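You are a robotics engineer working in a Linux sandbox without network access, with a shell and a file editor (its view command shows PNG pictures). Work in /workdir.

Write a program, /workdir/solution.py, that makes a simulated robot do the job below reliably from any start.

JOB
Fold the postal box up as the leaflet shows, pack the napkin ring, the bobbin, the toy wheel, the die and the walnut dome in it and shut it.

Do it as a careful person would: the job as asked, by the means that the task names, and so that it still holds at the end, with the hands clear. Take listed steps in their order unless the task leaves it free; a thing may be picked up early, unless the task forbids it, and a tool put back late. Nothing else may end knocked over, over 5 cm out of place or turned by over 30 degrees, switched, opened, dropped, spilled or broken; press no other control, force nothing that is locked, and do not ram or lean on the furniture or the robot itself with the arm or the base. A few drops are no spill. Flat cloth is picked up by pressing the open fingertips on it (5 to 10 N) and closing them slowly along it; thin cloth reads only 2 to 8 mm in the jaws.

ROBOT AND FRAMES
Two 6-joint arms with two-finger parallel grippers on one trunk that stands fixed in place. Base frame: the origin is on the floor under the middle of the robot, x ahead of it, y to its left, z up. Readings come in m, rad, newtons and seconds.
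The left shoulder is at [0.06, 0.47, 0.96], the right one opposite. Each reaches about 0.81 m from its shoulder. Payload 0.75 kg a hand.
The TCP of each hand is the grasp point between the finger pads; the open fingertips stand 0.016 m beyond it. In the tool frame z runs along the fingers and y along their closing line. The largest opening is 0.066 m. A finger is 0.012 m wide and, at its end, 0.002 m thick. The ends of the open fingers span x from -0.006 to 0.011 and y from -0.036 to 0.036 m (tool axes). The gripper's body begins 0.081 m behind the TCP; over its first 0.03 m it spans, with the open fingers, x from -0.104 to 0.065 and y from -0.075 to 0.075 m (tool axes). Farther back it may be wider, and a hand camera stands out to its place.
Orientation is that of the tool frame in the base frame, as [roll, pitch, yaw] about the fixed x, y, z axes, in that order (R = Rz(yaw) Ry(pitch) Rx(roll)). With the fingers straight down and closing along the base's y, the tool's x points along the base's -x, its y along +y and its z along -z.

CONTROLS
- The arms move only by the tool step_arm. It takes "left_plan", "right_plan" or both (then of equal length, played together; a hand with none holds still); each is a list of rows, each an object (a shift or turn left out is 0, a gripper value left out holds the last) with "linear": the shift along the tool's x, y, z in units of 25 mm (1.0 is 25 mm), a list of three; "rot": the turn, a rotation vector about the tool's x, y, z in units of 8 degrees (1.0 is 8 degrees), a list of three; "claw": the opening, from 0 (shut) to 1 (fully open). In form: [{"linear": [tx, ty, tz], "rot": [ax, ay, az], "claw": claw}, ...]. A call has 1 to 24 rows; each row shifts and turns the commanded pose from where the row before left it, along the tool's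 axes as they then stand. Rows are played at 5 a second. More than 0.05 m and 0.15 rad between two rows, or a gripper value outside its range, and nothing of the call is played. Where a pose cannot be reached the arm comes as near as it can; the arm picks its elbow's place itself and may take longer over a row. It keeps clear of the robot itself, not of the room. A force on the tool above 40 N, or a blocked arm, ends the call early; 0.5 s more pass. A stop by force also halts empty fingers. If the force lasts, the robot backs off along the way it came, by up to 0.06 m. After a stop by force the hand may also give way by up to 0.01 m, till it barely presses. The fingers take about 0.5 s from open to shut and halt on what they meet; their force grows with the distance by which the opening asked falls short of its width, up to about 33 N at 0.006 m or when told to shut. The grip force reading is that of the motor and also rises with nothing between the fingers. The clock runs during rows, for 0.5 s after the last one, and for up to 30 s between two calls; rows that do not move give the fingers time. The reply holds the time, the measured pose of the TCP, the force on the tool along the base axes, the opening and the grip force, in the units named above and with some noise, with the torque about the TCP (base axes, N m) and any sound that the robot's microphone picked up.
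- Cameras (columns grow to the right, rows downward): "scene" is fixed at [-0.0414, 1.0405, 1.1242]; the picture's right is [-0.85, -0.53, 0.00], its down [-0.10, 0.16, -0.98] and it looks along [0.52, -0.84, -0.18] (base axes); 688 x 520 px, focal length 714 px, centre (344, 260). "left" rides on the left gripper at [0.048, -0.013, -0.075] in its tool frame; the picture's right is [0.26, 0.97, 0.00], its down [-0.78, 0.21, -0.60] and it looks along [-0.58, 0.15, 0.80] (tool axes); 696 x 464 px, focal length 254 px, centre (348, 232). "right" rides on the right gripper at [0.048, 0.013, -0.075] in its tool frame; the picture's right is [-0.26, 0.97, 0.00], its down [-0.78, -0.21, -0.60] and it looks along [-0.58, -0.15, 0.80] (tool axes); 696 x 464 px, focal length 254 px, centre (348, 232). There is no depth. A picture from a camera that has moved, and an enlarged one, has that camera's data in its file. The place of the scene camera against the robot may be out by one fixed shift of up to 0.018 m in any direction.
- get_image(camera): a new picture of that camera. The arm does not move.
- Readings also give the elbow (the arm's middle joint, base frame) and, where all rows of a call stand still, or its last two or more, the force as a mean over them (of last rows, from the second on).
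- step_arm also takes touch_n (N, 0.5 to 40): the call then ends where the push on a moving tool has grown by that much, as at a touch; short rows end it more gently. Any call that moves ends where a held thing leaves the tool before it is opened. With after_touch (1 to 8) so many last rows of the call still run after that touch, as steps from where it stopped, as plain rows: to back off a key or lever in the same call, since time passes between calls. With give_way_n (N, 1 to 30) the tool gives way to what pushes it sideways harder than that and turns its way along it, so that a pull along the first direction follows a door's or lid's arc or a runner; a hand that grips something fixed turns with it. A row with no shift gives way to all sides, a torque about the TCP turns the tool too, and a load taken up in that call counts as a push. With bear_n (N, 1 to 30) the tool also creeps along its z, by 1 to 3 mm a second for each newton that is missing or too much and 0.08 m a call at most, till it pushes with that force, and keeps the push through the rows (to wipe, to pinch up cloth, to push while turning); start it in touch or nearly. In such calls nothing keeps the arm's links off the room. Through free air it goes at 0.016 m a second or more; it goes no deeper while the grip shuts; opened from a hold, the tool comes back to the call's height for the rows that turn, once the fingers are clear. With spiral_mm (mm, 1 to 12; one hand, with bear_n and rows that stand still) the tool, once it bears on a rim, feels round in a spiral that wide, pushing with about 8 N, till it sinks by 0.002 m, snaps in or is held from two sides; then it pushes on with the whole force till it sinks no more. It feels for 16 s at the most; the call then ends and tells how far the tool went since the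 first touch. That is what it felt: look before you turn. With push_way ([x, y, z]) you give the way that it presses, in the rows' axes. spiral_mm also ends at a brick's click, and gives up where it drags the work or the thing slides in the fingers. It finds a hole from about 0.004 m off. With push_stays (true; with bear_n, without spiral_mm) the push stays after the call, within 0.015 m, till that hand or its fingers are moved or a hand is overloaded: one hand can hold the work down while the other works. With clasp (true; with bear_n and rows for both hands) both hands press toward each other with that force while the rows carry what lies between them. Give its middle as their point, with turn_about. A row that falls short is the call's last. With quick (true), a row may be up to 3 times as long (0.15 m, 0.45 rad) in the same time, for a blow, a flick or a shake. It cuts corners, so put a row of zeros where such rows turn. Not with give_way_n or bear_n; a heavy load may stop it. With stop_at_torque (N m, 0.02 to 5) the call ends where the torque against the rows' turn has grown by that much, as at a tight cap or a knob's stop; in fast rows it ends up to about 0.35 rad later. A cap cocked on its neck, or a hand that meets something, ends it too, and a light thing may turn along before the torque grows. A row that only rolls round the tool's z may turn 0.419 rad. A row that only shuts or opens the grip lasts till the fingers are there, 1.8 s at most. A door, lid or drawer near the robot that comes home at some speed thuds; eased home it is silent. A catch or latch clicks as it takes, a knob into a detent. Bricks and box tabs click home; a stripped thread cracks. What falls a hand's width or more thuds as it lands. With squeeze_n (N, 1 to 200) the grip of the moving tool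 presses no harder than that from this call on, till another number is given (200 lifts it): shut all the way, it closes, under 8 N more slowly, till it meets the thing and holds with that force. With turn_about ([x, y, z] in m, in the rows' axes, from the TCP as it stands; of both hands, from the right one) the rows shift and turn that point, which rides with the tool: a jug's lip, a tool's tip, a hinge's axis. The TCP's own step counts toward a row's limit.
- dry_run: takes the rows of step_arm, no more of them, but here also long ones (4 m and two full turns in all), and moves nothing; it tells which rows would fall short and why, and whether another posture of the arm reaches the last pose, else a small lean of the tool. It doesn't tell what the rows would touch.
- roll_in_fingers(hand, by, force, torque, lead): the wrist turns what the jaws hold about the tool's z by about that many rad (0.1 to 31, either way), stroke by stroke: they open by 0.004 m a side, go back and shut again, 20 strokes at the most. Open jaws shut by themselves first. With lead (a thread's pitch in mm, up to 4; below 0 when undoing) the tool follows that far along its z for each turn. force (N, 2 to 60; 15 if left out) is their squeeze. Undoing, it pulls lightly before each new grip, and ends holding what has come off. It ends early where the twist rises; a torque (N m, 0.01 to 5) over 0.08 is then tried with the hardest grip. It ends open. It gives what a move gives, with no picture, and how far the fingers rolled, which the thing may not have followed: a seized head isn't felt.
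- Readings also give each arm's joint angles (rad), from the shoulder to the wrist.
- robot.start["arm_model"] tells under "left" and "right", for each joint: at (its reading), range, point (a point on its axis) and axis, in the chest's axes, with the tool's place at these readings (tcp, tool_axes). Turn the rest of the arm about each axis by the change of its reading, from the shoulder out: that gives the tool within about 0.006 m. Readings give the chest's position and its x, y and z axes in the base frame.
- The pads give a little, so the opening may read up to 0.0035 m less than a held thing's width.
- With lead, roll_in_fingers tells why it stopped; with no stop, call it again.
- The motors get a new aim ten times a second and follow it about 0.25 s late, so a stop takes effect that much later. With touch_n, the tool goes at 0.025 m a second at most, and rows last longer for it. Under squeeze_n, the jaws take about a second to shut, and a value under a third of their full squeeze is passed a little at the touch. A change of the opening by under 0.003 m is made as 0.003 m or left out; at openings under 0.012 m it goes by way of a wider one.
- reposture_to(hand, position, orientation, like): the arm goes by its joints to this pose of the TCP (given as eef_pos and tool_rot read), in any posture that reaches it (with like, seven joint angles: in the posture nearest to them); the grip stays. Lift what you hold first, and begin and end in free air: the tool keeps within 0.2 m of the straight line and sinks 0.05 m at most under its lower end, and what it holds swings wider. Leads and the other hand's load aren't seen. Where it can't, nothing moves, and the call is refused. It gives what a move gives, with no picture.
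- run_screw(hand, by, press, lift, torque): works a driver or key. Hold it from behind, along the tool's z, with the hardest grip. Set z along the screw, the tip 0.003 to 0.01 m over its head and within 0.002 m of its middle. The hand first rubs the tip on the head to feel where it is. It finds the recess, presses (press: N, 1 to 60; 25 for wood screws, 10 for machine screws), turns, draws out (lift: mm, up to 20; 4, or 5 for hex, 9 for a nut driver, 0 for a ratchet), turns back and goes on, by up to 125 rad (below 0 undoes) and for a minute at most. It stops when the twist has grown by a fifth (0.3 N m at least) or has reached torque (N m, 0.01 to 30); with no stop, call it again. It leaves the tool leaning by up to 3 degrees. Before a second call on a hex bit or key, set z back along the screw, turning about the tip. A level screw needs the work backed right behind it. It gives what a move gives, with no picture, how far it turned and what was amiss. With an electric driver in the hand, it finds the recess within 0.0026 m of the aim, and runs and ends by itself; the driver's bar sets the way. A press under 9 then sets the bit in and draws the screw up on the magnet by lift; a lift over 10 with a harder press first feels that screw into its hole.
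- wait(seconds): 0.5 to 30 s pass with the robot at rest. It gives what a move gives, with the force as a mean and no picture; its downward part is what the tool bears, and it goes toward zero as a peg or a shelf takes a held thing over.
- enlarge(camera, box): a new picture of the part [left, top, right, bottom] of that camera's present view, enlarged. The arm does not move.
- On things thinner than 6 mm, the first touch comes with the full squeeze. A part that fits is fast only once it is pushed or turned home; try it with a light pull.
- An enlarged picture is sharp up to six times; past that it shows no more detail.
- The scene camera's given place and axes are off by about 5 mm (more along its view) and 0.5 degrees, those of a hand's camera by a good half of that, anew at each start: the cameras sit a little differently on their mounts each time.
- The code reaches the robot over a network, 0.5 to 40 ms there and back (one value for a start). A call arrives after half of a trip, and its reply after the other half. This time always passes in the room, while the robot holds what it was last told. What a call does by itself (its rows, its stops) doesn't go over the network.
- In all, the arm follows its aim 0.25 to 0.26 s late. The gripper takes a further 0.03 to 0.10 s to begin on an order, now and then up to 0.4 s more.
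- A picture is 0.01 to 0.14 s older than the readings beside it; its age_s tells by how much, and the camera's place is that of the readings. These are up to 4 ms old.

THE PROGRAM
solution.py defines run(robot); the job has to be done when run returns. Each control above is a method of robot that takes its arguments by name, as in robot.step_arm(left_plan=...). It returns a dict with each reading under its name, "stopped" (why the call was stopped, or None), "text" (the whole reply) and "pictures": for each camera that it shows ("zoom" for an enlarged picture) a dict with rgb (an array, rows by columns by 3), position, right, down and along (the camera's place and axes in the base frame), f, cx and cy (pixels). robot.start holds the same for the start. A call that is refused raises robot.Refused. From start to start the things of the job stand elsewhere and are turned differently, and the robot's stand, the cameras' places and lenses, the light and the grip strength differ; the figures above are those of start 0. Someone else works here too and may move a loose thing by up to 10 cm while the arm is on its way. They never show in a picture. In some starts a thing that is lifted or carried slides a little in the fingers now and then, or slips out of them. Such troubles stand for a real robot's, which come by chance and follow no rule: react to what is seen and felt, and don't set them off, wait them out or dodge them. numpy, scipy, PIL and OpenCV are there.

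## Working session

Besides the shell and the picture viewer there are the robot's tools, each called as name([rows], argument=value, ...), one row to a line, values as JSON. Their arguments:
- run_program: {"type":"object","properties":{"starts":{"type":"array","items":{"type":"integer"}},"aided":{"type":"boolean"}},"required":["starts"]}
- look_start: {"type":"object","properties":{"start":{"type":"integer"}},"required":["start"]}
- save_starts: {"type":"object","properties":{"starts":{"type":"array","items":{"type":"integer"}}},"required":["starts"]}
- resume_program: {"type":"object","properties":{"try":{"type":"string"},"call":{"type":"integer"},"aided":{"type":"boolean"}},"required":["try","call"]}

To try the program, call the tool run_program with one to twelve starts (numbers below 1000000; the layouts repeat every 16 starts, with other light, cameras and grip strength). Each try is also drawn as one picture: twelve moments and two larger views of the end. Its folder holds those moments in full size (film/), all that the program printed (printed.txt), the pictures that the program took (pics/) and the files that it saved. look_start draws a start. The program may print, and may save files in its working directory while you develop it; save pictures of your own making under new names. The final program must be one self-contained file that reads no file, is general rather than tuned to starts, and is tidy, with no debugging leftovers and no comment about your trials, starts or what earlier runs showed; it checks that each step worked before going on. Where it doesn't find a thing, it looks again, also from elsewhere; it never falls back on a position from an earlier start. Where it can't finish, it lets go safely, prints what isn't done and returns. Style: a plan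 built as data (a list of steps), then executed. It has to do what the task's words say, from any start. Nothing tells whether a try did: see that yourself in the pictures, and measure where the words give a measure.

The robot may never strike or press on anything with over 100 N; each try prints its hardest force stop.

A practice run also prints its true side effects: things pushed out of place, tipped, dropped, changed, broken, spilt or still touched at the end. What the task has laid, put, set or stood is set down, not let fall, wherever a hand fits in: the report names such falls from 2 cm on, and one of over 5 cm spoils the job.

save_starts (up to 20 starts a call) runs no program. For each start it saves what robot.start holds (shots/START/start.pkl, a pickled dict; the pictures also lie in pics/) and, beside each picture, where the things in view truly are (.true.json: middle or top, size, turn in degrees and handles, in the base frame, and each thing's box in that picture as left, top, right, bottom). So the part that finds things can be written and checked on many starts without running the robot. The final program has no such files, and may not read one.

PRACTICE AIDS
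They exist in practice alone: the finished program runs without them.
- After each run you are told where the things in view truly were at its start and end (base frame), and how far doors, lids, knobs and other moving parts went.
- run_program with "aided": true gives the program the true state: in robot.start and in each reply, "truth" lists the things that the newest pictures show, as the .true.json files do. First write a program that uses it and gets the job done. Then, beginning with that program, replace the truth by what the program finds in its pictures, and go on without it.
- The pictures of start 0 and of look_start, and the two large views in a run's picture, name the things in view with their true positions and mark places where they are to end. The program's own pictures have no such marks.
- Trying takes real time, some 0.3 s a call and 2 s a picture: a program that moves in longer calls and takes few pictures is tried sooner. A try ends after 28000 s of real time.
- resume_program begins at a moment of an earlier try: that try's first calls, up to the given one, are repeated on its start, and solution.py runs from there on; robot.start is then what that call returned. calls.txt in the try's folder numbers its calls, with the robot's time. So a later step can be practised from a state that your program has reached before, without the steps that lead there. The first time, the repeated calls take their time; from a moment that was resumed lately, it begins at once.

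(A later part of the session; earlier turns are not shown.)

```bash
cd /workdir; cat src/a_math.py src/b_card.py src/d_arm.py
```

```text
import re
from copy import copy
from itertools import product

import cv2
import numpy as np
from scipy.optimize import least_squares
from scipy.spatial import cKDTree
from scipy.spatial.transform import Rotation

MM = 1e-3
DEG = np.pi / 180
X_, Y_, UP = np.eye(3)
TABLE = 0.74                    # height of the table top
HALF = 1.5 * MM                 # half the thickness of the card


class Failed(Exception):
    """A step could not be carried out."""


def cross(a, b):
    return np.array([a[1] * b[2] - a[2] * b[1], a[2] * b[0] - a[0] * b[2], a[0] * b[1] - a[1] * b[0]])


def skew(v):
    return np.array([[0, -v[2], v[1]], [v[2], 0, -v[0]], [-v[1], v[0], 0]])


def turn(v):
    """Rotation matrix of a rotation vector."""
    angle = np.sqrt(v[0] ** 2 + v[1] ** 2 + v[2] ** 2)
    if angle < 1e-12:
        return np.eye(3)
    k = skew(np.asarray(v) / angle)
    return np.eye(3) + np.sin(angle) * k + (1 - np.cos(angle)) * k @ k


def turn_of(R):
    """Rotation vector of a rotation matrix."""
    return Rotation.from_matrix(R).as_rotvec()


def unit(v):
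    v = np.asarray(v, float)
    return v / np.linalg.norm(v)


def wrap(a):
    return (a + np.pi) % (2 * np.pi) - np.pi


def axes(z, y):
    """Tool orientation with the fingers along z, closing as nearly along y as can be."""
    z = unit(z)
    y = unit(y - z * (y @ z))
    return np.column_stack([cross(y, z), y, z])


def inside(poly, pts):
    """Which of the 2D points lie in the polygon."""
    a, b = poly[None], np.roll(poly, -1, 0)[None]
    x, y = pts[:, 0, None], pts[:, 1, None]
    dy = b[..., 1] - a[..., 1]
    at = a[..., 0] + (y - a[..., 1]) * (b[..., 0] - a[..., 0]) / np.where(dy == 0, 1, dy)
    return (((a[..., 1] > y) != (b[..., 1] > y)) & (x < at)).sum(1) % 2 == 1


# ---------------------------------------------------------------- the blank
# Box frame: origin in the middle of the base, x towards the front wall, y towards the right side.

def make_panels():
    panels = {}

    def add(name, parent, hinge, out, outline, creases):
        out = np.array([*out, 0.0])
        panels[name] = dict(parent=parent, at=np.array([*hinge, 0]) * MM, out=out, axis=cross(out, UP),
                            poly=np.array(outline, float) * MM, creases=creases)

    def both(half):
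        return half + [(u, -v) for u, v in half[::-1]]

    def one(half, s):
        return [(u, s * v) for u, v in half]

    add("base", None, (0, 0), (1, 0), both([(86.7, 81.5), (-86.6, 81.5)]), {0, 1, 2, 3})
    for s, side in ((1, "right"), (-1, "left")):
        add(f"{side} side", "base", (0, s * 81.5), (0, s),
            one([(83, 81.5), (83, 124.5), (-83, 124.5), (-83, 81.5)], s), {0, 2, 3})
        add(f"{side} front ear", f"{side} side", (83.2, s * 103.5), (1, 0),
            one([(83, 84.7), (138.4, 84.7), (138.4, 112.1), (118, 122.4), (83, 122.4)], s), {4})
        add(f"{side} back ear", f"{side} side", (-83.2, s * 103.5), (-1, 0),
            one([(-83, 84.7), (-132.3, 84.7), (-132.3, 112.4), (-112.7, 122.5), (-83, 122.5)], s), {4})
    add("front wall", "base", (86.7, 0), (1, 0), both([(86.7, 81.5), (92, 82.7), (129.5, 82.7)]), {2, 5})
    add("wall top", "front wall", (129.5, 0), (1, 0), both([(129.5, 78.8), (136.5, 78.7)]), {1, 3})
    add("inner wall", "wall top", (136.5, 0), (1, 0),
        both([(136.5, 78.6), (176.4, 75.8), (176.4, 62), (179.4, 60), (179.4, 29), (176.4, 27)]), {11})
    add("back wall", "base", (-86.6, 0), (-1, 0), both([(-86.6, 81.6), (-129.7, 81.6)]), {1, 3})
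    add("lid", "back wall", (-129.7, 0), (-1, 0), both([(-129.7, 77.5), (-292.4, 77.5)]), {0, 1, 2, 3})
    for s, side in ((1, "right"), (-1, "left")):
        add(f"{side} lid wing", "lid", (-211, s * 77), (0, s),
            one([(-134.6, 77.5), (-136.1, 84.2), (-140.7, 91.2), (-148, 97.6), (-158.1, 104.6), (-173, 112),
                 (-270.9, 112), (-285.1, 77.5)], s), {7})
    add("lid flap", "lid", (-292.4, 0), (-1, 0), both([(-292.4, 72.7), (-326.4, 59.9)]), {3})
    return panels


PANELS = make_panels()
NAMES = list(PANELS)
SLOTS = [np.array([(77.6, s * 26.4), (81.8, s * 26.4), (81.8, s * 63), (77.6, s * 63)]) * MM for s in (1, -1)]


def carried_by(name):
    """Indices of the panels that move when this one turns."""
    out = [NAMES.index(name)]
    for other, panel in PANELS.items():
        if panel["parent"] == name:
            out += carried_by(other)
    return out


def make_edge_points(step=3.5 * MM):
    """Points on the cut edges of the flat blank, with their outward normals and panel indices."""
    rows = []
    for k, panel in enumerate(PANELS.values()):
        loops = [(panel["poly"], panel["creases"], 1)] + [(slot, (), -1) for slot in SLOTS if k == 0]
        for poly, creases, sense in loops:
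            ahead = np.roll(poly, -1, 0)
            sense *= np.sign((poly[:, 0] * ahead[:, 1] - poly[:, 1] * ahead[:, 0]).sum())
            for i, (a, b) in enumerate(zip(poly, ahead)):
                length = np.linalg.norm(b - a)
                if i in creases or length < 4 * MM:
                    continue
                t, n = (b - a) / length, max(1, round((length - 2 * MM) / step))
                for j in range(n):
                    u, v = a + t * (MM + (length - 2 * MM) * (j + 0.5) / n)
                    rows.append((u, v, 0, t[1] * sense, -t[0] * sense, 0, k))
    rows = np.array(rows)
    return rows[:, :3], rows[:, 3:6], rows[:, 6].astype(int)


CARRIED = {name: carried_by(name) for name in NAMES}
EDGE_AT, EDGE_OUT, EDGE_PANEL = make_edge_points()


def panel_frames(angles):
    """For each panel, the (R, t) that takes a point of the flat blank to the box frame."""
    frames = {"base": (np.eye(3), np.zeros(3))}
    for name, panel in list(PANELS.items())[1:]:
        R0, t0 = frames[panel["parent"]]
        R = turn(panel["axis"] * angles.get(name, 0.0))
        frames[name] = (R0 @ R, t0 + R0 @ (panel["at"] - R @ panel["at"]))
    return frames


def crease(name, angles):
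    """A panel's crease in the box frame: middle, direction of the unfolded panel, its inner normal, axis."""
    panel = PANELS[name]
    R, t = panel_frames(angles)[panel["parent"]]
    return R @ panel["at"] + t, R @ panel["out"], R[:, 2], R @ panel["axis"]


# ---------------------------------------------------------------- the arms

JOINTS = [0, 1, 3, 4, 5, 6]     # the six real joints among the seven readings
STIFFNESS = np.array([140, 265, 250, 55, 170, 24])              # N m / rad
DRAG = np.array([2, 20, 7, 3, 5, 3]) * 1e-3                     # lag of a joint that moves on, rad
PRESSED_DRAG = np.array([2, 10, 5, 3, 5, 3]) * 1e-3             # the same while a press takes the arm's weight
PRESSED_BIAS = np.array([0, 16, -6, 0, 0, 0]) * 1e-3
OPEN = 0.066                    # largest opening
TIP = np.array([2.75, 0, 16]) * MM                              # between the fingertips, tool frame


def shoulder(hand):
    return np.array([0.06, 0.47 if hand == "left" else -0.47, 0.96])


def forward(hand, q):
    """TCP, tool axes and Jacobian at these joint angles."""
    s = -1 if hand == "left" else 1
    p, R, points, spin = shoulder(hand), np.eye(3), [], []
    links = ((0, 0, 0), (0.06, 0, 0.3), (0, 0, 0.3), (0, 0, 0), (0, 0, 0), (0, 0, 0.2))
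    for angle, axis, link in zip(q, (s * UP, Y_, Y_, s * UP, Y_, s * UP), links):
        points.append(p)
        spin.append(R @ axis)
        R = R @ turn(axis * angle)
        p = p + R @ link
    return p, R, np.vstack([np.cross(spin, p - np.array(points)).T, np.array(spin).T])


def inverse(hand, p, R):
    """Joint angles (elbow up, wrist bent down) for tool poses; NaN where they are out of reach."""
    s = -1 if hand == "left" else 1
    w = p - 0.2 * R[..., 2] - shoulder(hand)
    r = np.hypot(w[..., 0], w[..., 1])
    far, upper, bend = np.hypot(r, w[..., 2]), np.hypot(0.06, 0.3), np.arctan2(0.06, 0.3)
    with np.errstate(invalid="ignore"):
        lift = np.arctan2(r, w[..., 2]) - np.arccos((upper ** 2 + far ** 2 - 0.09) / (2 * upper * far)) - bend
        elbow = np.pi - np.arccos((upper ** 2 + 0.09 - far ** 2) / (0.6 * upper)) + bend
    waist = np.arctan2(w[..., 1], w[..., 0])
    cw, sw, ce, se = np.cos(waist), np.sin(waist), np.cos(lift + elbow), np.sin(lift + elbow)
    forearm = np.stack([np.stack(row, -1) for row in (
        (cw * ce, sw * ce, -se), (-sw, cw, 0 * cw), (cw * se, sw * se, ce))], -2)
    M = forearm @ R
    return np.stack([s * waist, lift, elbow, s * np.arctan2(M[..., 1, 2], M[..., 0, 2]),
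                     np.arccos(np.clip(M[..., 2, 2], -1, 1)), s * np.arctan2(M[..., 2, 1], -M[..., 2, 0])], -1)


def force_of(J, lag):
    """The force that a lag of the three big joints stands for."""
    return np.linalg.solve(J[:3, :3].T, (STIFFNESS * lag)[:3])


class Arm:
    """One arm: its readings, its calibration, and moves that allow for its joints' friction."""

    def __init__(self, robot, hand, errors):
        self.robot, self.hand = robot, hand
        self.errors = errors    # joint offsets, tool shift, base shift, and what is left over near here
        self.clicked = False
        self.read(robot.start)
        sag = self.q[[1, 2, 4]].sum() - np.pi                   # the hand starts out told to point straight down
        self.command = forward(hand, (self.q - sag * np.array([0, 0.65, 0.3, 0, 0.05, 0])) * [1, 1, 1, 0, 1, 1])[:2]
        self.goal = self.q.copy()
        self.opening = OPEN
        self.sense = np.zeros(6)                                # the way that each joint last moved
        self.bias = np.array([0, -18, 0, 0, 0, 0]) * 1e-3       # lag that is left in free air
        self.trim = np.zeros(6)                                 # lag that is left under a press
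        self.boost = 0.0                                        # force that a press has fallen short by
        self.travel = 0.0
        self.mount = nominal_mount(hand)
        self.other = None                                       # the other arm
        self.view = None                                        # a view with the open fingers in it

    def read(self, reply):
        h = self.hand
        R = Rotation.from_euler("xyz", reply[h + "_tool_rot"]).as_matrix()
        self.q = inverse(h, np.array(reply[h + "_eef_pos"]), R)
        joints = np.array(reply[h + "_joint angles"])[JOINTS]
        if not np.abs(self.q - joints).max() < 0.02:
            self.q = joints
        self.force = np.array(reply.get(h + "_mean force", reply[h + "_force"]))
        self.torque = np.array(reply[h + "_wrist_torque"])
        self.width = reply[h + "_grip_width"]
        self.squeeze = reply[h + "_finger_force"]
        self.clicked |= bool(re.search("heard:.*click", reply["text"]))

    def pose(self, q=None):
        """Best estimate of the true TCP and tool axes."""
        e = self.errors
        p, R, _ = forward(self.hand, (self.q if q is None else q) + e[:6])
        return p + R @ e[6:9] + e[9:12] + e[12:15], turn(e[15:18]) @ R

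    def tip(self, finger=0):
        """Where a fingertip (1 or -1 along the tool's y), or the point between them, is."""
        p, R = self.pose()
        return p + R @ (TIP + Y_ * finger * self.width / 2)

    def joints_for(self, p, R):
        e = self.errors
        R = turn(-e[15:18]) @ R
        return inverse(self.hand, p - R @ e[6:9] - e[9:12] - e[12:15], R) - e[:6]

    def rows(self, q, opening, force=0.0, finger=0, shove=np.zeros(3)):
        """Rows that lead on to these joint angles, with what friction and a press on a fingertip ask for."""
        change = q - self.goal
        self.sense = np.clip(self.sense + change / 0.002, -1, 1)
        self.travel += np.abs(change).max()
        self.goal = q
        _, R, J = forward(self.hand, q)
        lever = R @ (TIP + Y_ * finger * self.width / 2)
        aim = q + self.bias + self.trim + DRAG * self.sense
        if force:
            load = -J.T @ np.r_[UP, cross(lever, UP)] / STIFFNESS
            aim = q + self.bias + min(force / 14, 1) * PRESSED_BIAS + PRESSED_DRAG * self.sense + self.trim
            aim += load * force + load * (self.boost + force_of(J, self.trim)[2]) * [1, 1, 1, 0, 0, 0]
        aim += J.T @ np.r_[shove, cross(lever, shove)] / STIFFNESS
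        return self.rows_to(*forward(self.hand, aim)[:2], opening)

    def rows_to(self, p, R, opening):
        (p0, R0), rows = self.command, []
        shift, spin = p - p0, turn_of(R0.T @ R)
        n = int(max(np.linalg.norm(shift) / 0.049, np.linalg.norm(spin) / 0.145)) + 1
        for k in range(n):
            rows.append({"linear": (R0.T @ shift / n / 0.025).tolist(), "rot": (spin / n / (8 * DEG)).tolist()})
            if opening != self.opening:
                rows[-1]["claw"] = float(np.clip((self.opening + (opening - self.opening) * (k + 1) / n) / OPEN, 0, 1))
            R0 = R0 @ turn(spin / n)
        self.command, self.opening = (p, R), opening
        return rows

    def send(self, rows, **options):
        """Play rows and give the row that they were stopped in, if any. A stop leaves both arms without their aims."""
        reply, other = self.robot.step_arm(**{self.hand + "_plan": rows}, **options), self.other
        self.read(reply)
        other.read(reply)
        if not reply["stopped"]:
            return None
        aim, self.goal, self.opening = other.command, self.q.copy(), self.width
        for arm in (self, other):
            arm.command = forward(arm.hand, arm.q)[:2]
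        if "left the tool" not in reply["stopped"]:
            other.goal = other.q.copy()
            raise Failed(f"the {self.hand} arm was {reply['stopped']}")
        other.send(other.rows_to(*aim, other.opening))
        row = re.search(r"row (\d+)", reply["stopped"])
        return int(row[1]) if row else len(rows)

    def play(self, path, **options):
        """Go through a list of aims. Card that leaves the fingers is no reason to stay stopped."""
        path = list(path)
        while path:
            rows, ends = [], []
            while len(ends) < len(path) and len(rows) < 19:
                rows += self.rows(*path[len(ends)])
                ends.append(len(rows))
            row = self.send(rows, **options)
            del path[:len(ends) if row is None else np.searchsorted(ends, row)]

    def line(self, poses, opening, step, spin):
        """Joint angles and openings along straight lines through poses, each (p, R) or (p, R, opening)."""
        (p0, R0), o0, path = self.pose(self.goal), self.opening, []
        for p, R, *given in poses:
            o = given[0] if given else o0 if opening is None else opening
            w = turn_of(R0.T @ R)
            n = int(max(np.linalg.norm(p - p0) / step, np.linalg.norm(w) / spin)) + 1
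            for t in np.arange(1, n + 1) / n:
                q = self.joints_for(p0 + (p - p0) * t, R0 @ turn(w * t))
                if np.isnan(q).any():
                    raise Failed(f"out of the {self.hand} arm's reach")
                path.append((q, o if t == 1 else o0 + (o - o0) * t))
            p0, R0, o0 = p, R, o
        return path

    def learn(self, start):
        """After a move in free air, take the lag that is left into the joints' bias."""
        if np.linalg.norm(self.pose(self.goal)[0] - self.pose()[0]) > 0.028:
            self.command, self.goal = forward(self.hand, self.q)[:2], self.q.copy()
            raise Failed(f"the {self.hand} arm fell short")
        moved = (np.abs(self.q - start) > 0.004) & (np.abs(self.sense) == 1)
        self.bias += np.where(moved, 0.8, 0.5) * np.clip(self.goal - self.q, -0.03, 0.03)
        self.bias = np.clip(self.bias, -0.045, 0.045)

    def move(self, poses, opening=None, step=6 * MM, spin=3 * DEG, rest=1, free=False, **options):
        """Go along straight lines through true tool poses."""
        start, path = self.q, self.line(poses, opening, step, spin)
        self.trim, self.boost = np.zeros(6), 0.0
        self.play(path + path[-1:] * rest, **options)
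        if free:
            self.learn(start)

    def press(self, poses, force, finger=0, opening=None, step=6 * MM, spin=3 * DEG, shove=np.zeros(3), **options):
        """Go through poses while a fingertip bears down; what is amiss is made up for in the next call."""
        if not self.trim.any():
            self.sense[1:3] = 0
        qs, openings = zip(*self.line(poses, opening, step, spin))
        if openings[-1] != self.opening:                        # the fingers answer a row sooner than the arm
            qs, openings = qs + qs[-1:], (self.opening,) + openings
        self.play([(q, o, force, finger, shove) for q, o in zip(qs, openings)], **options)
        self.adapt(force)

    def trace(self, poses, finger, shove, most=14.0, **options):
        """Go through poses against a load on a fingertip; what the arm is off by is made up for in the next call."""
        path = [(self.joints_for(p, R), opening, 0, finger, shove) for p, R, opening in poses]
        if np.isnan([step[0] for step in path]).any():
            raise Failed(f"out of the {self.hand} arm's reach")
        self.play(path + path[-1:], **options)
        self.trim = self.trim + 0.5 * (self.goal - self.q)
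        self.trim *= min(1, most / np.linalg.norm(force_of(forward(self.hand, self.q)[2], self.trim)))

    def insist(self, pose, finger, shove, within=2 * MM, tries=3):
        """Keep at a pose till the fingertip is there."""
        for _ in range(tries):
            if np.linalg.norm(pose[0] + pose[1] @ (TIP + Y_ * finger * self.width / 2) - self.tip(finger)) < within:
                break
            self.trace([pose], finger, shove)

    def bear(self, pose, force, finger=0, shares=(0.5, 0.85, 1)):
        """Build up a press at one pose. What the resting joints' friction holds back comes once they move."""
        for share in shares:
            self.press([pose], force * share, finger)
            self.boost = min(self.boost, 3)
            if self.force[2] > force - 2:
                break

    def adapt(self, force):
        J, miss = forward(self.hand, self.q)[2], self.goal - self.q
        miss -= np.linalg.lstsq(J, np.eye(6)[2] * (J[2] @ miss), rcond=0.01)[0]
        self.trim = np.clip(self.trim + 0.6 * miss, -0.06, 0.06)
        self.boost = np.clip(self.boost + 0.6 * (force - self.force[2]), -14, 14)

    def swing(self, postures, opening=None):
        """A move by the joints, in free air."""
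        corners = np.array([self.goal, *np.atleast_2d(postures)])
        if np.isnan(corners).any():
            raise Failed(f"out of the {self.hand} arm's reach")
        start, self.trim = self.q, np.zeros(6)
        way = np.r_[0, np.cumsum((np.abs(np.diff(corners, axis=0)) * [1, 1, 1, 0.6, 0.6, 0.6]).max(1) + 1e-9)]
        n = int(way[-1] / 0.07) + 2
        at = way[-1] * (1 - np.cos(np.pi * np.r_[1:n + 1, n] / n)) / 2
        opening = self.opening if opening is None else opening
        self.play([(np.array([np.interp(s, way, joint) for joint in corners.T]), opening) for s in at])
        self.learn(start)

    def settle(self, p, R, within=0.8 * MM, tries=3):
        """Come to rest at a pose in free air."""
        for _ in range(tries):
            self.move([(p, R)], free=True)
            now, axes_now = self.pose()
            if np.linalg.norm(now - p) < within and np.linalg.norm(turn_of(axes_now @ R.T)) < 0.7 * DEG:
                break

    def grip(self, opening, **options):
        for _ in range(2):
            if self.send([{"linear": [0, 0, 0], "claw": opening / OPEN}, {"linear": [0, 0, 0]}], **options) is None:
                break
        self.opening = opening
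```

```bash
cd /workdir; cat src/i_fold.py
```

```text
# ---------------------------------------------------------------- folding a panel with one hand
# One fingertip pins the card beside the crease while the other takes the panel's edge up and over.
# Figures here are in mm and degrees.

LEVERS = {"side": 43, "wing": 35, "flap": 34, "inner wall": 43.5}


def sin(degrees):
    return np.sin(degrees * DEG)


def cos(degrees):
    return np.cos(degrees * DEG)


def bend(angles, name):
    """How far a panel is folded. The inner wall's two creases count as one."""
    return (angles[name] + (name == "inner wall") * angles["wall top"]) / DEG


def bent(angles, name, degrees):
    if name == "inner wall":
        return {**angles, name: degrees * DEG / 2, "wall top": degrees * DEG / 2}
    return {**angles, name: degrees * DEG}


def springs_back(name, peak):
    """The angle that a panel comes to rest at after being folded so far."""
    return 0.585 * (peak - (28 if name == "inner wall" else 14)) + 3


def jaw_gap(length, angle, pin, tilt):
    """The opening at which the outer finger touches the panel, the inner tip being so far from the crease."""
    along, normal = np.array([cos(angle), sin(angle)]), np.array([sin(angle), -cos(angle)])
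    pts = np.r_[np.linspace(0, length, 200)[:, None] * along + 1.5 * normal, [length * along - 1.5 * normal]]
    across, up = ((pts - (-pin, 1.5)) @ [[cos(tilt), -sin(tilt)], [sin(tilt), cos(tilt)]]).T
    return np.max((across - np.tan(5.5 * DEG) * up)[up >= 0], initial=0)


def following(length, pin, start, first_tilt, tilt):
    """The panel's angle while its edge keeps its place on the tilting finger."""
    up = length * sin(start - first_tilt) + pin * (sin(tilt) - sin(first_tilt))
    return tilt + np.arcsin(np.clip(up / length, -1, 1)) / DEG


def prying(length, pin, start, first_tilt, most):
    """The tilts that lift the edge till closing the fingers can take over."""
    tilts = [first_tilt]
    while tilts[-1] < most and (len(tilts) < 3 or following(length, pin, start, first_tilt, tilts[-1]) - tilts[-1] < 38):
        tilts.append(min(most, tilts[-1] + min(1 + 0.25 * (tilts[-1] - first_tilt), 3)))
    return tilts[1:]


def rolling(length, pin, tilt, angle, end, most):
    """Pairs of tilt and panel angle that roll the panel over."""
    def on_arc(a):
        return np.arctan2(0.6 * length * sin(a), pin + 0.6 * length * cos(a)) / DEG

    top = min(most, on_arc(np.arange(90, 180)).max())
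    angles = np.linspace(angle, end, int(max((top - tilt) / 3.5, (end - angle) / 7)) + 2)[1:]
    ramp = tilt + (top - tilt) * np.minimum((angles - angle) / max(min(end, top + 65) - angle, 25), 1)
    return np.column_stack([np.where(angles > 125, np.minimum(ramp, on_arc(angles)), ramp), angles])


class Jaws:
    """Poses of a hand that closes across a crease. Places are given outwards and upwards from the crease."""

    def __init__(self, name, angles, along, flip, lean):
        two = name == "inner wall"
        at, self.out, self.up, self.axis = crease("wall top" if two else name, angles)
        self.at = at + (self.axis * along + self.out * 3.5 * two) * MM
        self.flip, self.lean = flip, lean

    def inner(self, tilt, opening, out, up=None):
        T = turn(self.axis * tilt * DEG)
        R = axes(T @ -self.up, self.flip * (T @ self.out)) @ turn(Y_ * self.lean * DEG)
        up = (1.5 + max(0, 2 * sin(tilt)) if up is None else up) + 4.8 * abs(sin(self.lean))
        return self.at + (self.out * out + self.up * up) * MM - R @ (TIP - Y_ * self.flip * opening * MM / 2), R, opening * MM

    def outer(self, tilt, opening, out, up=-1.5):
        return self.inner(tilt, opening, out - opening * cos(tilt), up - opening * sin(tilt))

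    def landed(self, world, arm):
        """The same jaws at the place along the crease where the hand has come down."""
        jaws = copy(self)
        jaws.at = self.at + self.axis * ((world.point_in_box(arm.tip()) - self.at) @ self.axis)
        return jaws

    def tip(self, world, arm, finger):
        """Where the inner (-1) or outer (1) fingertip is."""
        at = (world.point_in_box(arm.tip(finger * self.flip)) - self.at) / MM
        return at @ self.out, at @ self.up - 4.8 * abs(sin(self.lean))


class Fold:
    """One stroke, repeated if need be, that leaves a panel resting at no less than an angle."""

    tries = 4

    def __init__(self, name, least, aim=None):
        self.name, self.least, self.aim = name, least, aim or least + 8
        self.length = next(length for kind, length in LEVERS.items() if kind in name)
        self.what = f"fold the {name} to {least} degrees"
        self.extra = 0.0                                        # what the last stroke fell short by
        self.squeeze = 17 + (43 - min(self.length, 43)) / 4     # too little drops the edge, too much slides the card

    def done(self, world):
        return bend(world.angles, self.name) >= self.least

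    def result(self, angles):
        return bent(angles, self.name, max(self.aim, bend(angles, self.name)))

    def reach(self, start):
        """Where the outer tip comes down, the opening, the first tilt and the angle that the stroke ends at."""
        out = self.length * cos(start) + 4 + 2 * sin(start)
        opening = min(66, out + self.length + 2)
        end = 180 if opening - out > 0.85 * self.length else 135
        if self.least > 75:
            end = min(end, (self.aim + self.extra - springs_back(self.name, 0)) / 0.585 + 4)
        return out, opening, -np.arcsin(3 / opening) / DEG, end

    def ways(self, angles):
        start = bend(angles, self.name)
        out, opening, first, end = self.reach(start)
        pin, ways = opening - out, []
        others = panel_solids(angles, 8 * MM, [NAMES[k] for k in CARRIED[self.name]])
        near = panel_solids(angles, 3 * MM, [NAMES[k] for k in CARRIED[self.name]] + ["wall top"])
        tilts = (44, 39, 34) if start < 50 else (35, 30)
        places = (0,) if "wall" in self.name else (0, 25, -25)
        for most, along, flip, lean in product(tilts, places, (1, -1), (0, 10, -10, 20, -20, 30, -30)):
            jaws = Jaws(self.name, angles, along, flip, lean)
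            last = min(end, most + 90)
            poses = [jaws.outer(first, opening, out, 60), jaws.outer(first, opening, out),
                     jaws.inner(most * 0.6, opening - 10, -pin), jaws.inner(most, jaw_gap(self.length, last, pin, most), -pin)]
            cost = (abs(lean) / 40) ** 2 + abs(along) / 250 + (tilts[0] - most) / 35
            way = Way(poses, cost, [jaws.at, jaws.at - jaws.out * pin * MM], jaws=jaws, most=most)
            if way.room(others, near) > 0:
                ways.append(way)
        return ways

    def do(self, world, way):
        arm, jaws, length = world.arms[way.hand], way.jaws, self.length
        out, opening, tilt, end = self.reach(bend(world.angles, self.name))
        world.travel(arm.hand, world.to_base(jaws.outer(tilt, opening, out, 60)))
        world.look(arm.hand, [self.name])
        start = angle = bend(world.angles, self.name)
        if self.done(world):
            return
        out, opening, tilt, end = self.reach(start)
        landing = world.to_base((jaws.at + jaws.out * out * MM, np.eye(3)))[0]
        under = 4 * (start < 10 and distance(landing, [world.table]) > 14 * MM)     # beyond the table's edge
        tilt -= np.arcsin(under / opening) / DEG
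        finger = -jaws.flip * (1 if under else 0.4)
        pose = world.to_base(jaws.outer(tilt, opening, out, -1.5 - under))
        arm.move([raised(pose, 12 * MM)], free=True)
        arm.settle(*raised(pose, 9 * MM)[:2], tries=1)
        arm.move([pose], step=3 * MM, rest=0)
        arm.bear(pose, 11, finger, (1,))
        jaws, opening = jaws.landed(world, arm), arm.width / MM
        pin = -jaws.tip(world, arm, -1)[0]
        note(world, arm, "touch")
        pose, arm.opening = world.to_base(jaws.inner(tilt, opening, -pin)), arm.width
        if start - tilt < 38:
            pose = world.to_base(jaws.inner(tilt, min(opening - 3.1, jaw_gap(length, start, pin, tilt) + 1), -pin))
            arm.press([pose], 11, finger, squeeze_n=8)
            arm.boost = min(arm.boost, 3)
        arm.bear(pose, 26 if start - tilt < 38 else 20, finger, (0.8, 1))
        note(world, arm, "down")
        pin = -jaws.tip(world, arm, -1)[0]
        inner = -pin
        if start - tilt < 38:
            tilt, angle, inner = self.pry(world, arm, jaws, start, tilt, pin, way.most)
        if angle - tilt > 33:
            tilt, angle = self.roll(world, arm, jaws, tilt, angle, pin, inner, end, way.most)
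        opening, inner = min(66, arm.width / MM + 8), jaws.tip(world, arm, -1)[0]
        arm.opening = arm.width + MM
        arm.press([world.to_base(jaws.inner(tilt, opening, inner))], 12, -jaws.flip)
        arm.move([world.to_base(jaws.inner(tilt, opening, inner, 10)), world.to_base(jaws.inner(0, 66, inner, 60))],
                 step=10 * MM, spin=5 * DEG)
        world.angles = bent(world.angles, self.name, max(start, springs_back(self.name, angle)))
        world.disturbed()
        was = world.to_base((jaws.at, np.eye(3)))[0]
        world.inspect(arm.hand, [self.name])
        if angle < 45:
            self.squeeze += 3 if (world.point_in_box(was) - jaws.at) @ jaws.out < 3 * MM else -2
        if start > 50:
            self.extra = np.clip(self.extra + self.aim - bend(world.angles, self.name), 0, 12)

    def pry(self, world, arm, jaws, start, first, pin, most):
        """Pinch the edge lightly and tilt the hand about the inner tip."""
        def gap(t):
            return jaw_gap(self.length, following(self.length, pin, start, first, t), pin, t)

        squeeze, tilt = self.squeeze - 0.3 * (start - first), first
        arm.grip((gap(first) - 10) * MM, squeeze_n=squeeze)
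        for _ in range(3):
            if arm.squeeze < 0.6 * squeeze:
                arm.grip(arm.opening)
        inner, inwards = jaws.tip(world, arm, -1)[0], -box_frame(world.place)[1] @ jaws.out
        tilts = prying(self.length, pin, start, first, most)
        for part in np.array_split(tilts, max(1, len(tilts) // 3)):
            off = arm.width / MM - gap(tilt)
            shut = min(arm.opening, (gap(part[-1]) + off - 6) * MM)
            shut = arm.opening if arm.opening - shut < 0.1 * MM else min(shut, arm.opening - 3.1 * MM)
            arm.play([(arm.joints_for(*world.to_base(jaws.inner(t, gap(t) + off, inner))[:2]), shut, 28, -jaws.flip,
                       inwards * np.interp(t - first, (0, 3, 8, 28), (0, 6, 6, 4))) for t in part],
                     squeeze_n=max(4, squeeze - 0.5 * max(0, part.mean() - 8)))
            arm.adapt(28)
            tilt = part[-1]
            note(world, arm, f"pry {tilt:.0f} {gap(tilt) + off:.1f}", 2)
            if arm.width / MM - gap(tilt) - off < -4:
                break
        return tilt, following(self.length, pin, start, first, tilt), inner

    def roll(self, world, arm, jaws, tilt, angle, pin, inner, end, most):
        """Close the fingers to take the panel over, then let it come back slowly."""
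        def at(t, a, tight=1.5):
            gap = min(66, jaw_gap(self.length, a, pin, t))
            return *world.to_base(jaws.inner(t, gap - tight / 2, inner))[:2], max(gap - tight, 0) * MM

        angles = np.arange(angle, max(end, angle + 1))
        angle = angles[np.argmin([abs(jaw_gap(self.length, a, pin, tilt) - arm.width / MM) for a in angles])]
        arm.opening, path, passed = arm.width, rolling(self.length, pin, tilt, angle, max(end, angle + 1), most), []
        for part in np.array_split(path, (len(path) + 3) // 4):
            arm.press([at(*step) for step in part], 21, -jaws.flip, squeeze_n=12, spin=5 * DEG)
            passed += list(part)
            note(world, arm, f"roll {part[-1][0]:.0f} {part[-1][1]:.0f} {arm.opening / MM:.1f}", 2)
            if arm.width - arm.opening > 5 * MM:
                break
        peak, arm.opening = passed[-1][1], arm.width
        loose = max(max(t for t, _ in passed) + 35, springs_back(self.name, peak) + 8)
        back = [step for step in passed[::-1] if step[1] > loose][1::2]
        back.append((back[-1][0] if back else passed[-1][0], min(loose, peak)))
        arm.press([at(*step, 0) for step in back], 15, -jaws.flip, spin=6 * DEG, step=8 * MM)
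        return back[-1][0], peak
```

```bash
cd /workdir; cat src/j_two.py
```

```text
# ---------------------------------------------------------------- steps for two hands
# The card springs back harder than the box is heavy, so one hand pins the box while the other works.

def pins(spots, solids, for_fingers, sides=range(0, 360, 30)):
    """Ways to pin the box with shut fingertips at one of these points (mm), leaning to one of these sides."""
    ways = []
    for spot, lean, side, yaw in product(spots, (0, 12, 22, 32, 41), sides, range(0, 360, 90)):
        if lean or side < sides[0] + 90:
            at = np.array(spot) * MM + UP * 4.8 * MM * sin(lean)
            pose = tool_at(at, leaning(lean * DEG, level(side * DEG)), level((side + yaw) * DEG), 0, 4 * MM)
            way = Way([raised(pose, 0.06), pose], (lean / 60) ** 2, [at * [1, 1, 0]])
            if way.room(solids, for_fingers) > 0:
                ways.append(way)
    return ways


def take_places(world, way, pose, force):
    """Bring the working hand to its first pose and pin the box with the other."""
    holder = way.holders[0]
    above = world.to_base(holder.pose(0))
    if world.crowded(way.hand, pose) and world.crowded(holder.hand, above):
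        world.rest(holder.hand)
    elif world.crowded(way.hand, pose):
        world.travel(holder.hand, above)
    world.travel(way.hand, pose)
    pin(world, holder, force)


def pin(world, way, force):
    arm = world.arms[way.hand]
    world.travel(arm.hand, world.to_base(way.pose(0)))
    world.look(arm.hand)
    pose = world.to_base(way.pose(1))
    arm.move([raised(pose, 10 * MM)], step=12 * MM, free=True)
    arm.settle(*raised(pose, 7 * MM)[:2], tries=1)
    arm.move([pose], step=4 * MM, rest=0)
    arm.bear(pose, force)
    note(world, arm, "pin")
    if arm.force[2] < 0.5 * force or arm.pose()[0][2] < pose[0][2] - 8 * MM:
        raise Failed("the box is not pinned")


def unpin(world, way):
    """Lift the pinning hand and draw it away from the other."""
    arm = world.arms[way.hand]
    p, R = arm.pose(arm.goal)
    away = unit(unit((p - arm.other.pose()[0]) * [1, 1, 0]) + 0.5 * unit((shoulder(arm.hand) - p) * [1, 1, 0]))
    for far in (1, 0.5, 0):
        poses = [(p + UP * up + away * out * far, R) for up, out in ((0.015, 0), (0.06, 0.02), (0.075, 0.07))]
        if joint_margin(np.array([arm.joints_for(*pose) for pose in poses])) > -0.05:
            break
    arm.move(poses, step=20 * MM)


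class Ear:
    """Take an ear by its faces and swing it in about its upright crease, far enough to stay."""

    tries = 3
    GRIP = 36, 24                                               # from the crease and from the base

    def __init__(self, name):
        self.name, self.side = name, name.split()[0] + " side"
        self.what = f"turn the {name} in"

    def done(self, world):
        return bend(world.angles, self.name) > 68

    def result(self, angles):
        return bent(angles, self.name, 80)

    def pose(self, flip, lean, side, angle, lift=0.0, opening=0.0):
        u, v = 1 if "front" in self.name else -1, 1 if "right" in self.name else -1
        E, t = panel_frames({self.side: side * DEG, self.name: angle * DEG})[self.name]
        R = turn(unit(cross(E @ (u, 0, 0), UP)) * lean * DEG) @ axes(E @ (0, -v, 0), flip * E[:, 2])
        at = E @ (u * (83.2 + self.GRIP[0]), v * (81.5 + self.GRIP[1]), 0) * MM + t
        return at - R @ TIP + UP * lift * MM, R, opening * MM

    def ways(self, angles):
        start, corner = bend(angles, self.name), PANELS[self.name]["at"]
        spots = [spot for spot in ((160, 55, 1.5), (160, -55, 1.5), (40, 0, 1.5), (-170, 0, 1.5), (-270, 0, 1.5))
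                 if np.linalg.norm(np.array(spot) * MM - corner) > 0.14]
        holders, ways = pins(spots, panel_solids(angles, 8 * MM), panel_solids(angles, 4 * MM)), []
        for *grip, role in product((1, -1), (0, 10, -10), ("front", "back")):
            way = Way([self.pose(*grip, 87, start, 45, 30), *(self.pose(*grip, 87, a) for a in np.linspace(start, 163, 7)),
                       self.pose(*grip, 87, 92, 50, 24)], abs(grip[1]) / 100, [corner * [0.8, 0.65, 0]], grip=grip)
            ways.append(way.held_by(role, holders))
        return ways

    def do(self, world, way):
        arm = world.arms[way.hand]

        def at(*figures):
            return world.to_base(self.pose(*way.grip, *figures))

        take_places(world, way, at(bend(world.angles, self.side), bend(world.angles, self.name), 45, 30), 20)
        world.look(arm.hand, [self.side, self.name])
        rest, start = bend(world.angles, self.side), bend(world.angles, self.name)
        side = np.clip(rest, 84, 87)
        arm.move([at(rest, start, 22, 30)], free=True)
        arm.move([at(rest, start, 0, 30)], free=True)
        arm.grip(0, squeeze_n=200)
        note(world, arm, "grip")
        if not 0.8 * MM < arm.width < 4.5 * MM:
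            raise Failed("the ear is not in the fingers")
        arm.move([at(side, a, 1) for a in np.linspace(start, 163, 23)[1:]], spin=8.3 * DEG, step=12 * MM, rest=0)
        note(world, arm, "over", 2)
        arm.move([at(side, a, 1) for a in np.linspace(163, 92, 10)[1:]], spin=8.3 * DEG, step=10 * MM, rest=0)
        arm.move([at(side, 92, 1, 24)])
        arm.move([at(side, 92, 50, 24)], step=12 * MM)
        unpin(world, way.holders[0])
        world.angles = self.result(world.angles)
        world.disturbed()
        world.inspect(arm.hand, [self.side, self.name])


class Lock:
    """Sweep the front wall up with the outer fingertip and roll the inner wall over the ears with the inner."""

    tries = 4
    what = "lock the front wall"
    WALLS = ["front wall", "wall top", "inner wall"]

    def done(self, world):
        return bend(world.angles, "front wall") > 78 and bend(world.angles, "inner wall") > 166

    def result(self, angles):
        return {**angles, **dict.fromkeys([*self.WALLS, "right front ear", "left front ear"], 90 * DEG)}

    @staticmethod
    def approach(jaws, angles, tilt):
        """Poses that come down beyond the wall, and slide the outer fingertip along the table till it is under it."""
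        beyond = np.cumsum((43, 7, 43) * np.cos(np.cumsum([angles[name] for name in Lock.WALLS]))).max() + 10
        near = 56 if bend(angles, "front wall") < 20 else 38
        return [jaws.outer(tilt, 66, *at) for at in ((beyond, 55), (max(beyond, near), 10), (near, 4), (near, 0), (27, 0))]

    @staticmethod
    def swept(jaws, tilt, angle):
        return jaws.outer(tilt, 66, 28 * cos(angle) + 1.5 * sin(angle), 28 * sin(angle))

    @staticmethod
    def hooked(jaws, tilt, angle):
        """The pose that holds the front wall upright and the inner wall at an angle to it."""
        top = np.interp(angle, (60, 140, 180), (22, 52, 90))
        out, up = -7 * sin(top) - 30 * sin(angle) + 1.5 * cos(angle), 43 + 7 * cos(top) + 30 * cos(angle) + 1.5 * sin(angle)
        tilt = np.clip(np.arctan2(28 - up, 2.5 - out) / DEG, tilt, 5)
        return jaws.inner(tilt, (2.5 - out) / cos(tilt), out, up)

    def ways(self, angles):
        solids, ways = panel_solids(angles, 8 * MM), []
        holders = pins([(0, 0, 1.5), (-20, 0, 1.5)], solids, panel_solids(angles, 4 * MM))
        pressers = pins([(81.2, v, 47.5) for v in (-62, 62)], solids, (), (90, 270))
        for tilt, along, flip, lean in product((-45, -37), (0, 22, -22), (1, -1), range(-36, 37, 9)):
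            jaws = Jaws("front wall", angles, along, flip, lean)
            down, roll = self.approach(jaws, angles, tilt), [self.hooked(jaws, tilt, a) for a in (55, 105, 135, 178)]
            way = Way([*down[:2], down[-1], *roll, raised(roll[-1], 0.06)],
                      (lean / 55) ** 2 + (tilt + 45) / 40 + abs(along) / 300, [jaws.at], jaws=jaws, tilt=tilt)
            if way.room(solids) > 0:
                ways.append(way.held_by("front", holders, slice(5)).held_by("front", pressers, slice(6, 7)))
        return ways

    def do(self, world, way):
        arm, jaws, (holder, presser) = world.arms[way.hand], way.jaws, way.holders
        take_places(world, way, world.to_base(self.approach(jaws, world.angles, way.tilt)[0]), 25)
        world.look(arm.hand, self.WALLS)
        inwards = -box_frame(world.place)[1] @ jaws.out
        self.raise_wall(world, arm, way, inwards)
        start = bend(world.angles, "inner wall")
        for a in (min(start, 80) - 8, 78, 91, 104, 116, 128, 140, 152, 168):
            if a == 116:
                unpin(world, holder)
            force = inwards * np.interp(a, (70, 100), (5, 0)) - UP * np.interp(a, (start, start + 20), (0, 5))
            arm.trace([world.to_base(self.hooked(jaws, way.tilt, a))], -jaws.flip * (a < 135), force, squeeze_n=200)
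            note(world, arm, f"roll {a:.0f}")
            if np.linalg.norm(arm.pose(arm.goal)[0] - arm.pose()[0]) > 16 * MM:
                raise Failed("the inner wall does not go over")
        world.angles = {**self.result(world.angles), "wall top": 48 * DEG, "inner wall": 120 * DEG}
        world.place[:2] += (inwards * (2.5 - jaws.tip(world, arm, 1)[0]) * MM)[:2]
        world.disturbed(2 * MM, DEG)
        arm.clicked = False
        pin(world, presser, 29)
        for opening in (9.5, 14, 6, 14, 9.5, 14):
            note(world, arm, "pressed", 2)
            if arm.clicked:
                break
            arm.grip(opening * MM)
            if opening > 10:
                arm.other.bear(world.to_base(presser.pose(1)), 32, shares=(1,))
                note(world, arm.other, "more")
        arm.grip(26 * MM)
        unpin(world, presser)
        p, R = arm.pose()
        arm.move([(p + UP * 0.085, R)], step=12 * MM)
        world.angles = self.result(world.angles)
        world.disturbed(8 * MM, 3 * DEG)
        world.rest(holder.hand)
        world.inspect(arm.hand, self.WALLS)

    def raise_wall(self, world, arm, way, inwards):
        jaws = way.jaws
        _, beyond, near, down, under = map(world.to_base, self.approach(jaws, world.angles, way.tilt))
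        arm.move([beyond], free=True)
        arm.move([near], free=True)
        arm.bear(down, 7, jaws.flip, (1, 1))
        note(world, arm, "low", 2)
        flat = bend(world.angles, "front wall") < 20
        for share in (0.3, 0.65, 1, 1, 1):
            arm.press([(down[0] + (under[0] - down[0]) * share, *down[1:])], 6, jaws.flip, shove=inwards * (3 + 3 * flat))
            note(world, arm, "wedge")
            out = jaws.tip(world, arm, 1)[0]
            if out < 31 or (arm.pose(arm.goal)[0] - arm.pose()[0]) @ inwards > 14 * MM:
                break
        if out > 35:
            raise Failed("the finger does not get under the front wall")
        arm.trim = np.zeros(6)
        for arc in ((8, 16, 24, 32, 40), (48, 55, 62, 68), (74, 79, 83), (86,)):
            force = 7 * (inwards * sin(arc[-1]) + UP * cos(arc[-1]))
            arm.trace([world.to_base(self.swept(jaws, way.tilt, a)) for a in arc], jaws.flip, force, most=9)
            note(world, arm, f"sweep {arc[-1]:.0f}")
        arm.insist(world.to_base(self.swept(jaws, way.tilt, 87)), jaws.flip, force)
        note(world, arm, "upright", 2)
        if jaws.tip(world, arm, 1)[1] > 38:
            raise Failed("the finger is too high on the front wall")


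class Lift:
    """Take the lid by its flap and lift it till its end stays off the table."""

    tries = 3
    what = "lift the lid"

    def done(self, world):
        return bend(world.angles, "back wall") > 15

    def result(self, angles):
        return {**angles, "back wall": 24 * DEG}

    @staticmethod
    def pose(angles, back, along, flip, lean, out=15.0, opening=0.0):
        lag = np.interp(back, (20, 50), (0, 14))
        E, t = panel_frames({**angles, "back wall": back * DEG})["lid flap"]
        at = E @ (-292.4 - out, along, 0) * MM + t
        R = turn(Y_ * -lag * DEG) @ axes(E[:, 0], flip * E[:, 2]) @ turn(Y_ * lean * DEG)
        return at - R @ TIP, R, opening * MM

    def ways(self, angles):
        solids, start = panel_solids(angles, 8 * MM), bend(angles, "back wall")
        holders, ways = pins([(0, 0, 1.5), (25, 0, 1.5)], solids, panel_solids(angles, 4 * MM)), []
        for top, along, flip, lean in product((50, 42), (0, 25, -25), (1, -1), (0, 12, -12, 24, -24)):
            grip = along, flip, lean
            way = Way([self.pose(angles, start, *grip, 65, 30), *(self.pose(angles, b, *grip) for b in (start, 25, top)),
                       self.pose(angles, 25, *grip, 65, 30)],
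                      (lean / 45) ** 2 + abs(along) / 200 + (50 - top) / 40, [(-0.08, 0, 0)], grip=grip, top=top)
            if way.room(solids) > 0:
                ways.append(way.held_by("back", holders))
        return ways

    def do(self, world, way):
        arm = world.arms[way.hand]

        def at(back, *more):
            return world.to_base(self.pose(world.angles, back, *way.grip, *more))

        start = bend(world.angles, "back wall")
        take_places(world, way, at(start, 65, 30), 20)
        world.look(arm.hand, ["lid flap"])
        arm.move([at(start, 42, 30)], free=True)
        arm.move([at(start, 15, 30)], free=True)
        arm.grip(0, squeeze_n=200)
        note(world, arm, "grip", 2)
        if not 0.8 * MM < arm.width < 4.5 * MM:
            raise Failed("the flap is not in the fingers")
        arm.move([at(back) for back in np.linspace(start, way.top, 14)[1:]], step=15 * MM)
        note(world, arm, "top", 2)
        rest = springs_back("back wall", way.top - 4)
        arm.move([at(back) for back in np.linspace(way.top, rest, 6)[1:]], step=20 * MM)
        arm.grip(30 * MM)
        arm.move([at(rest, 65, 30)], step=12 * MM)
        unpin(world, way.holders[0])
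        world.angles = {**world.angles, "back wall": rest * DEG}
        world.disturbed()
        world.inspect(arm.hand, ["back wall", "lid", "lid flap"])


class Swing:
    """Push the lid from behind with shut fingertips: till the back wall stands, or on till the box is shut."""

    tries = 3

    def __init__(self, shut):
        self.shut = shut
        self.what = "shut the lid" if shut else "raise the back wall"

    def done(self, world):
        back, lid = bend(world.angles, "back wall"), bend(world.angles, "lid")
        return back + lid > 174 if self.shut else back > 38

    def result(self, angles):
        return {**angles, "back wall": (90 if self.shut else 46) * DEG, "lid": 90 * DEG * self.shut}

    @staticmethod
    def pose(back, lid, flip, side, lean, off=0.0):
        """The pose that holds the lid at these angles, or stays so many mm behind it."""
        E, t = panel_frames({"back wall": back * DEG, "lid": lid * DEG})["lid"]
        lean = np.interp(back + lid, (90, 180), (lean, 8))
        slope = min(lean - (11.5 if flip < 0 else 20), 90 - back - lid)
        at = E @ (-292.4, 0, -1.5) * MM + t + (28 * np.array([sin(slope), 0, -cos(slope)]) - off * X_) * MM
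        R = turn(X_ * side * DEG) @ axes(leaning(lean * DEG, -X_), flip * Y_)
        return at - R @ (TIP - X_ * flip * 4.8 * MM * np.interp(back + lid, (150, 180), (1, 0))), R, 6 * MM

    def course(self, angles):
        """The back wall's and the lid's angles along the way."""
        back, lid = bend(angles, "back wall"), bend(angles, "lid")
        rising = np.linspace((back, lid), (88, max(lid, 11) + 30 * (lid > 20)), int((88 - back) / 5) + 2)
        return np.vstack([rising, np.linspace(rising[-1], (88, 92), 17)[1:]]) if self.shut else rising

    def ways(self, angles):
        course, solids, ways = self.course(angles), panel_solids(angles, 6 * MM), []
        held = course[course.sum(1) <= 136]
        passed = [solid for back, lid in held[::-4] for solid in panel_solids(
            {**angles, "back wall": back * DEG, "lid": lid * DEG}, 10 * MM)]
        spots = [(83.2, v, 44.5) for v in (0, 35, -35)] if self.shut else [(0, 0, 1.5), (25, 0, 1.5)]
        holders = pins(spots, passed, panel_solids(angles, 4 * MM, Lock.WALLS + NAMES[1:7] if self.shut else ()))
        for flip, side, lean in product((1, -1), (0, 15, -15, 28, -28), (34, 24, 14)[self.shut:][:2]):
            hand = flip, side, lean
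            first = self.pose(*course[0], *hand, 15)
            poses = [raised(first, 0.05), first, *(self.pose(*step, *hand) for step in held[::-4][::-1])]
            upto = len(poses)
            poses += [self.pose(*step, *hand) for step in course[len(held):][::-4][::-1]]
            cost = (side / 55) ** 2 + (lean < (20 if self.shut else 30)) * 0.15 + (flip > 0) * 0.1
            way = Way(poses, cost, [(-0.08, 0, 0), (0.08, 0, 0)], figures=hand)
            if way.room(solids) > 0:
                ways.append(way.held_by("back", holders, slice(upto)))
        return ways

    def do(self, world, way):
        arm = world.arms[way.hand]

        def at(step, off=0.0):
            return world.to_base(self.pose(*step, *way.figures, off))

        take_places(world, way, raised(at(self.course(world.angles)[0], 15), 0.05), 22)
        world.look(arm.hand, ["back wall", "lid"])
        course = self.course(world.angles)
        held, free = course[course.sum(1) <= 136], course[course.sum(1) > 136]
        arm.move([at(course[0], 15)], step=10 * MM, free=True)
        for part in np.array_split(held, 3):
            arm.move([at(step) for step in part], step=18 * MM, rest=0)
            note(world, arm, f"swing {part[-1].round()}", 2)
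        if self.shut:
            unpin(world, way.holders[0])
            for part in np.array_split(free, 4):
                arm.move([at(step) for step in part], step=10 * MM, rest=0)
                note(world, arm, f"swing {part[-1].round()}", 2)
            arm.bear(at((88, 92)), 14)
            note(world, arm, "pressed", 2)
            arm.move([raised(at((88, 92)), 0.09)])
        else:
            back = np.linspace(held[-1], (44, 0), 9)[1:]
            arm.move([at(step) for step in back] + [at(back[-1], 15), raised(at(back[-1], 15), 0.05)], step=20 * MM)
            unpin(world, way.holders[0])
        world.angles = self.result(world.angles)
        world.disturbed()
        world.inspect(arm.hand, ["back wall", "lid"])
```

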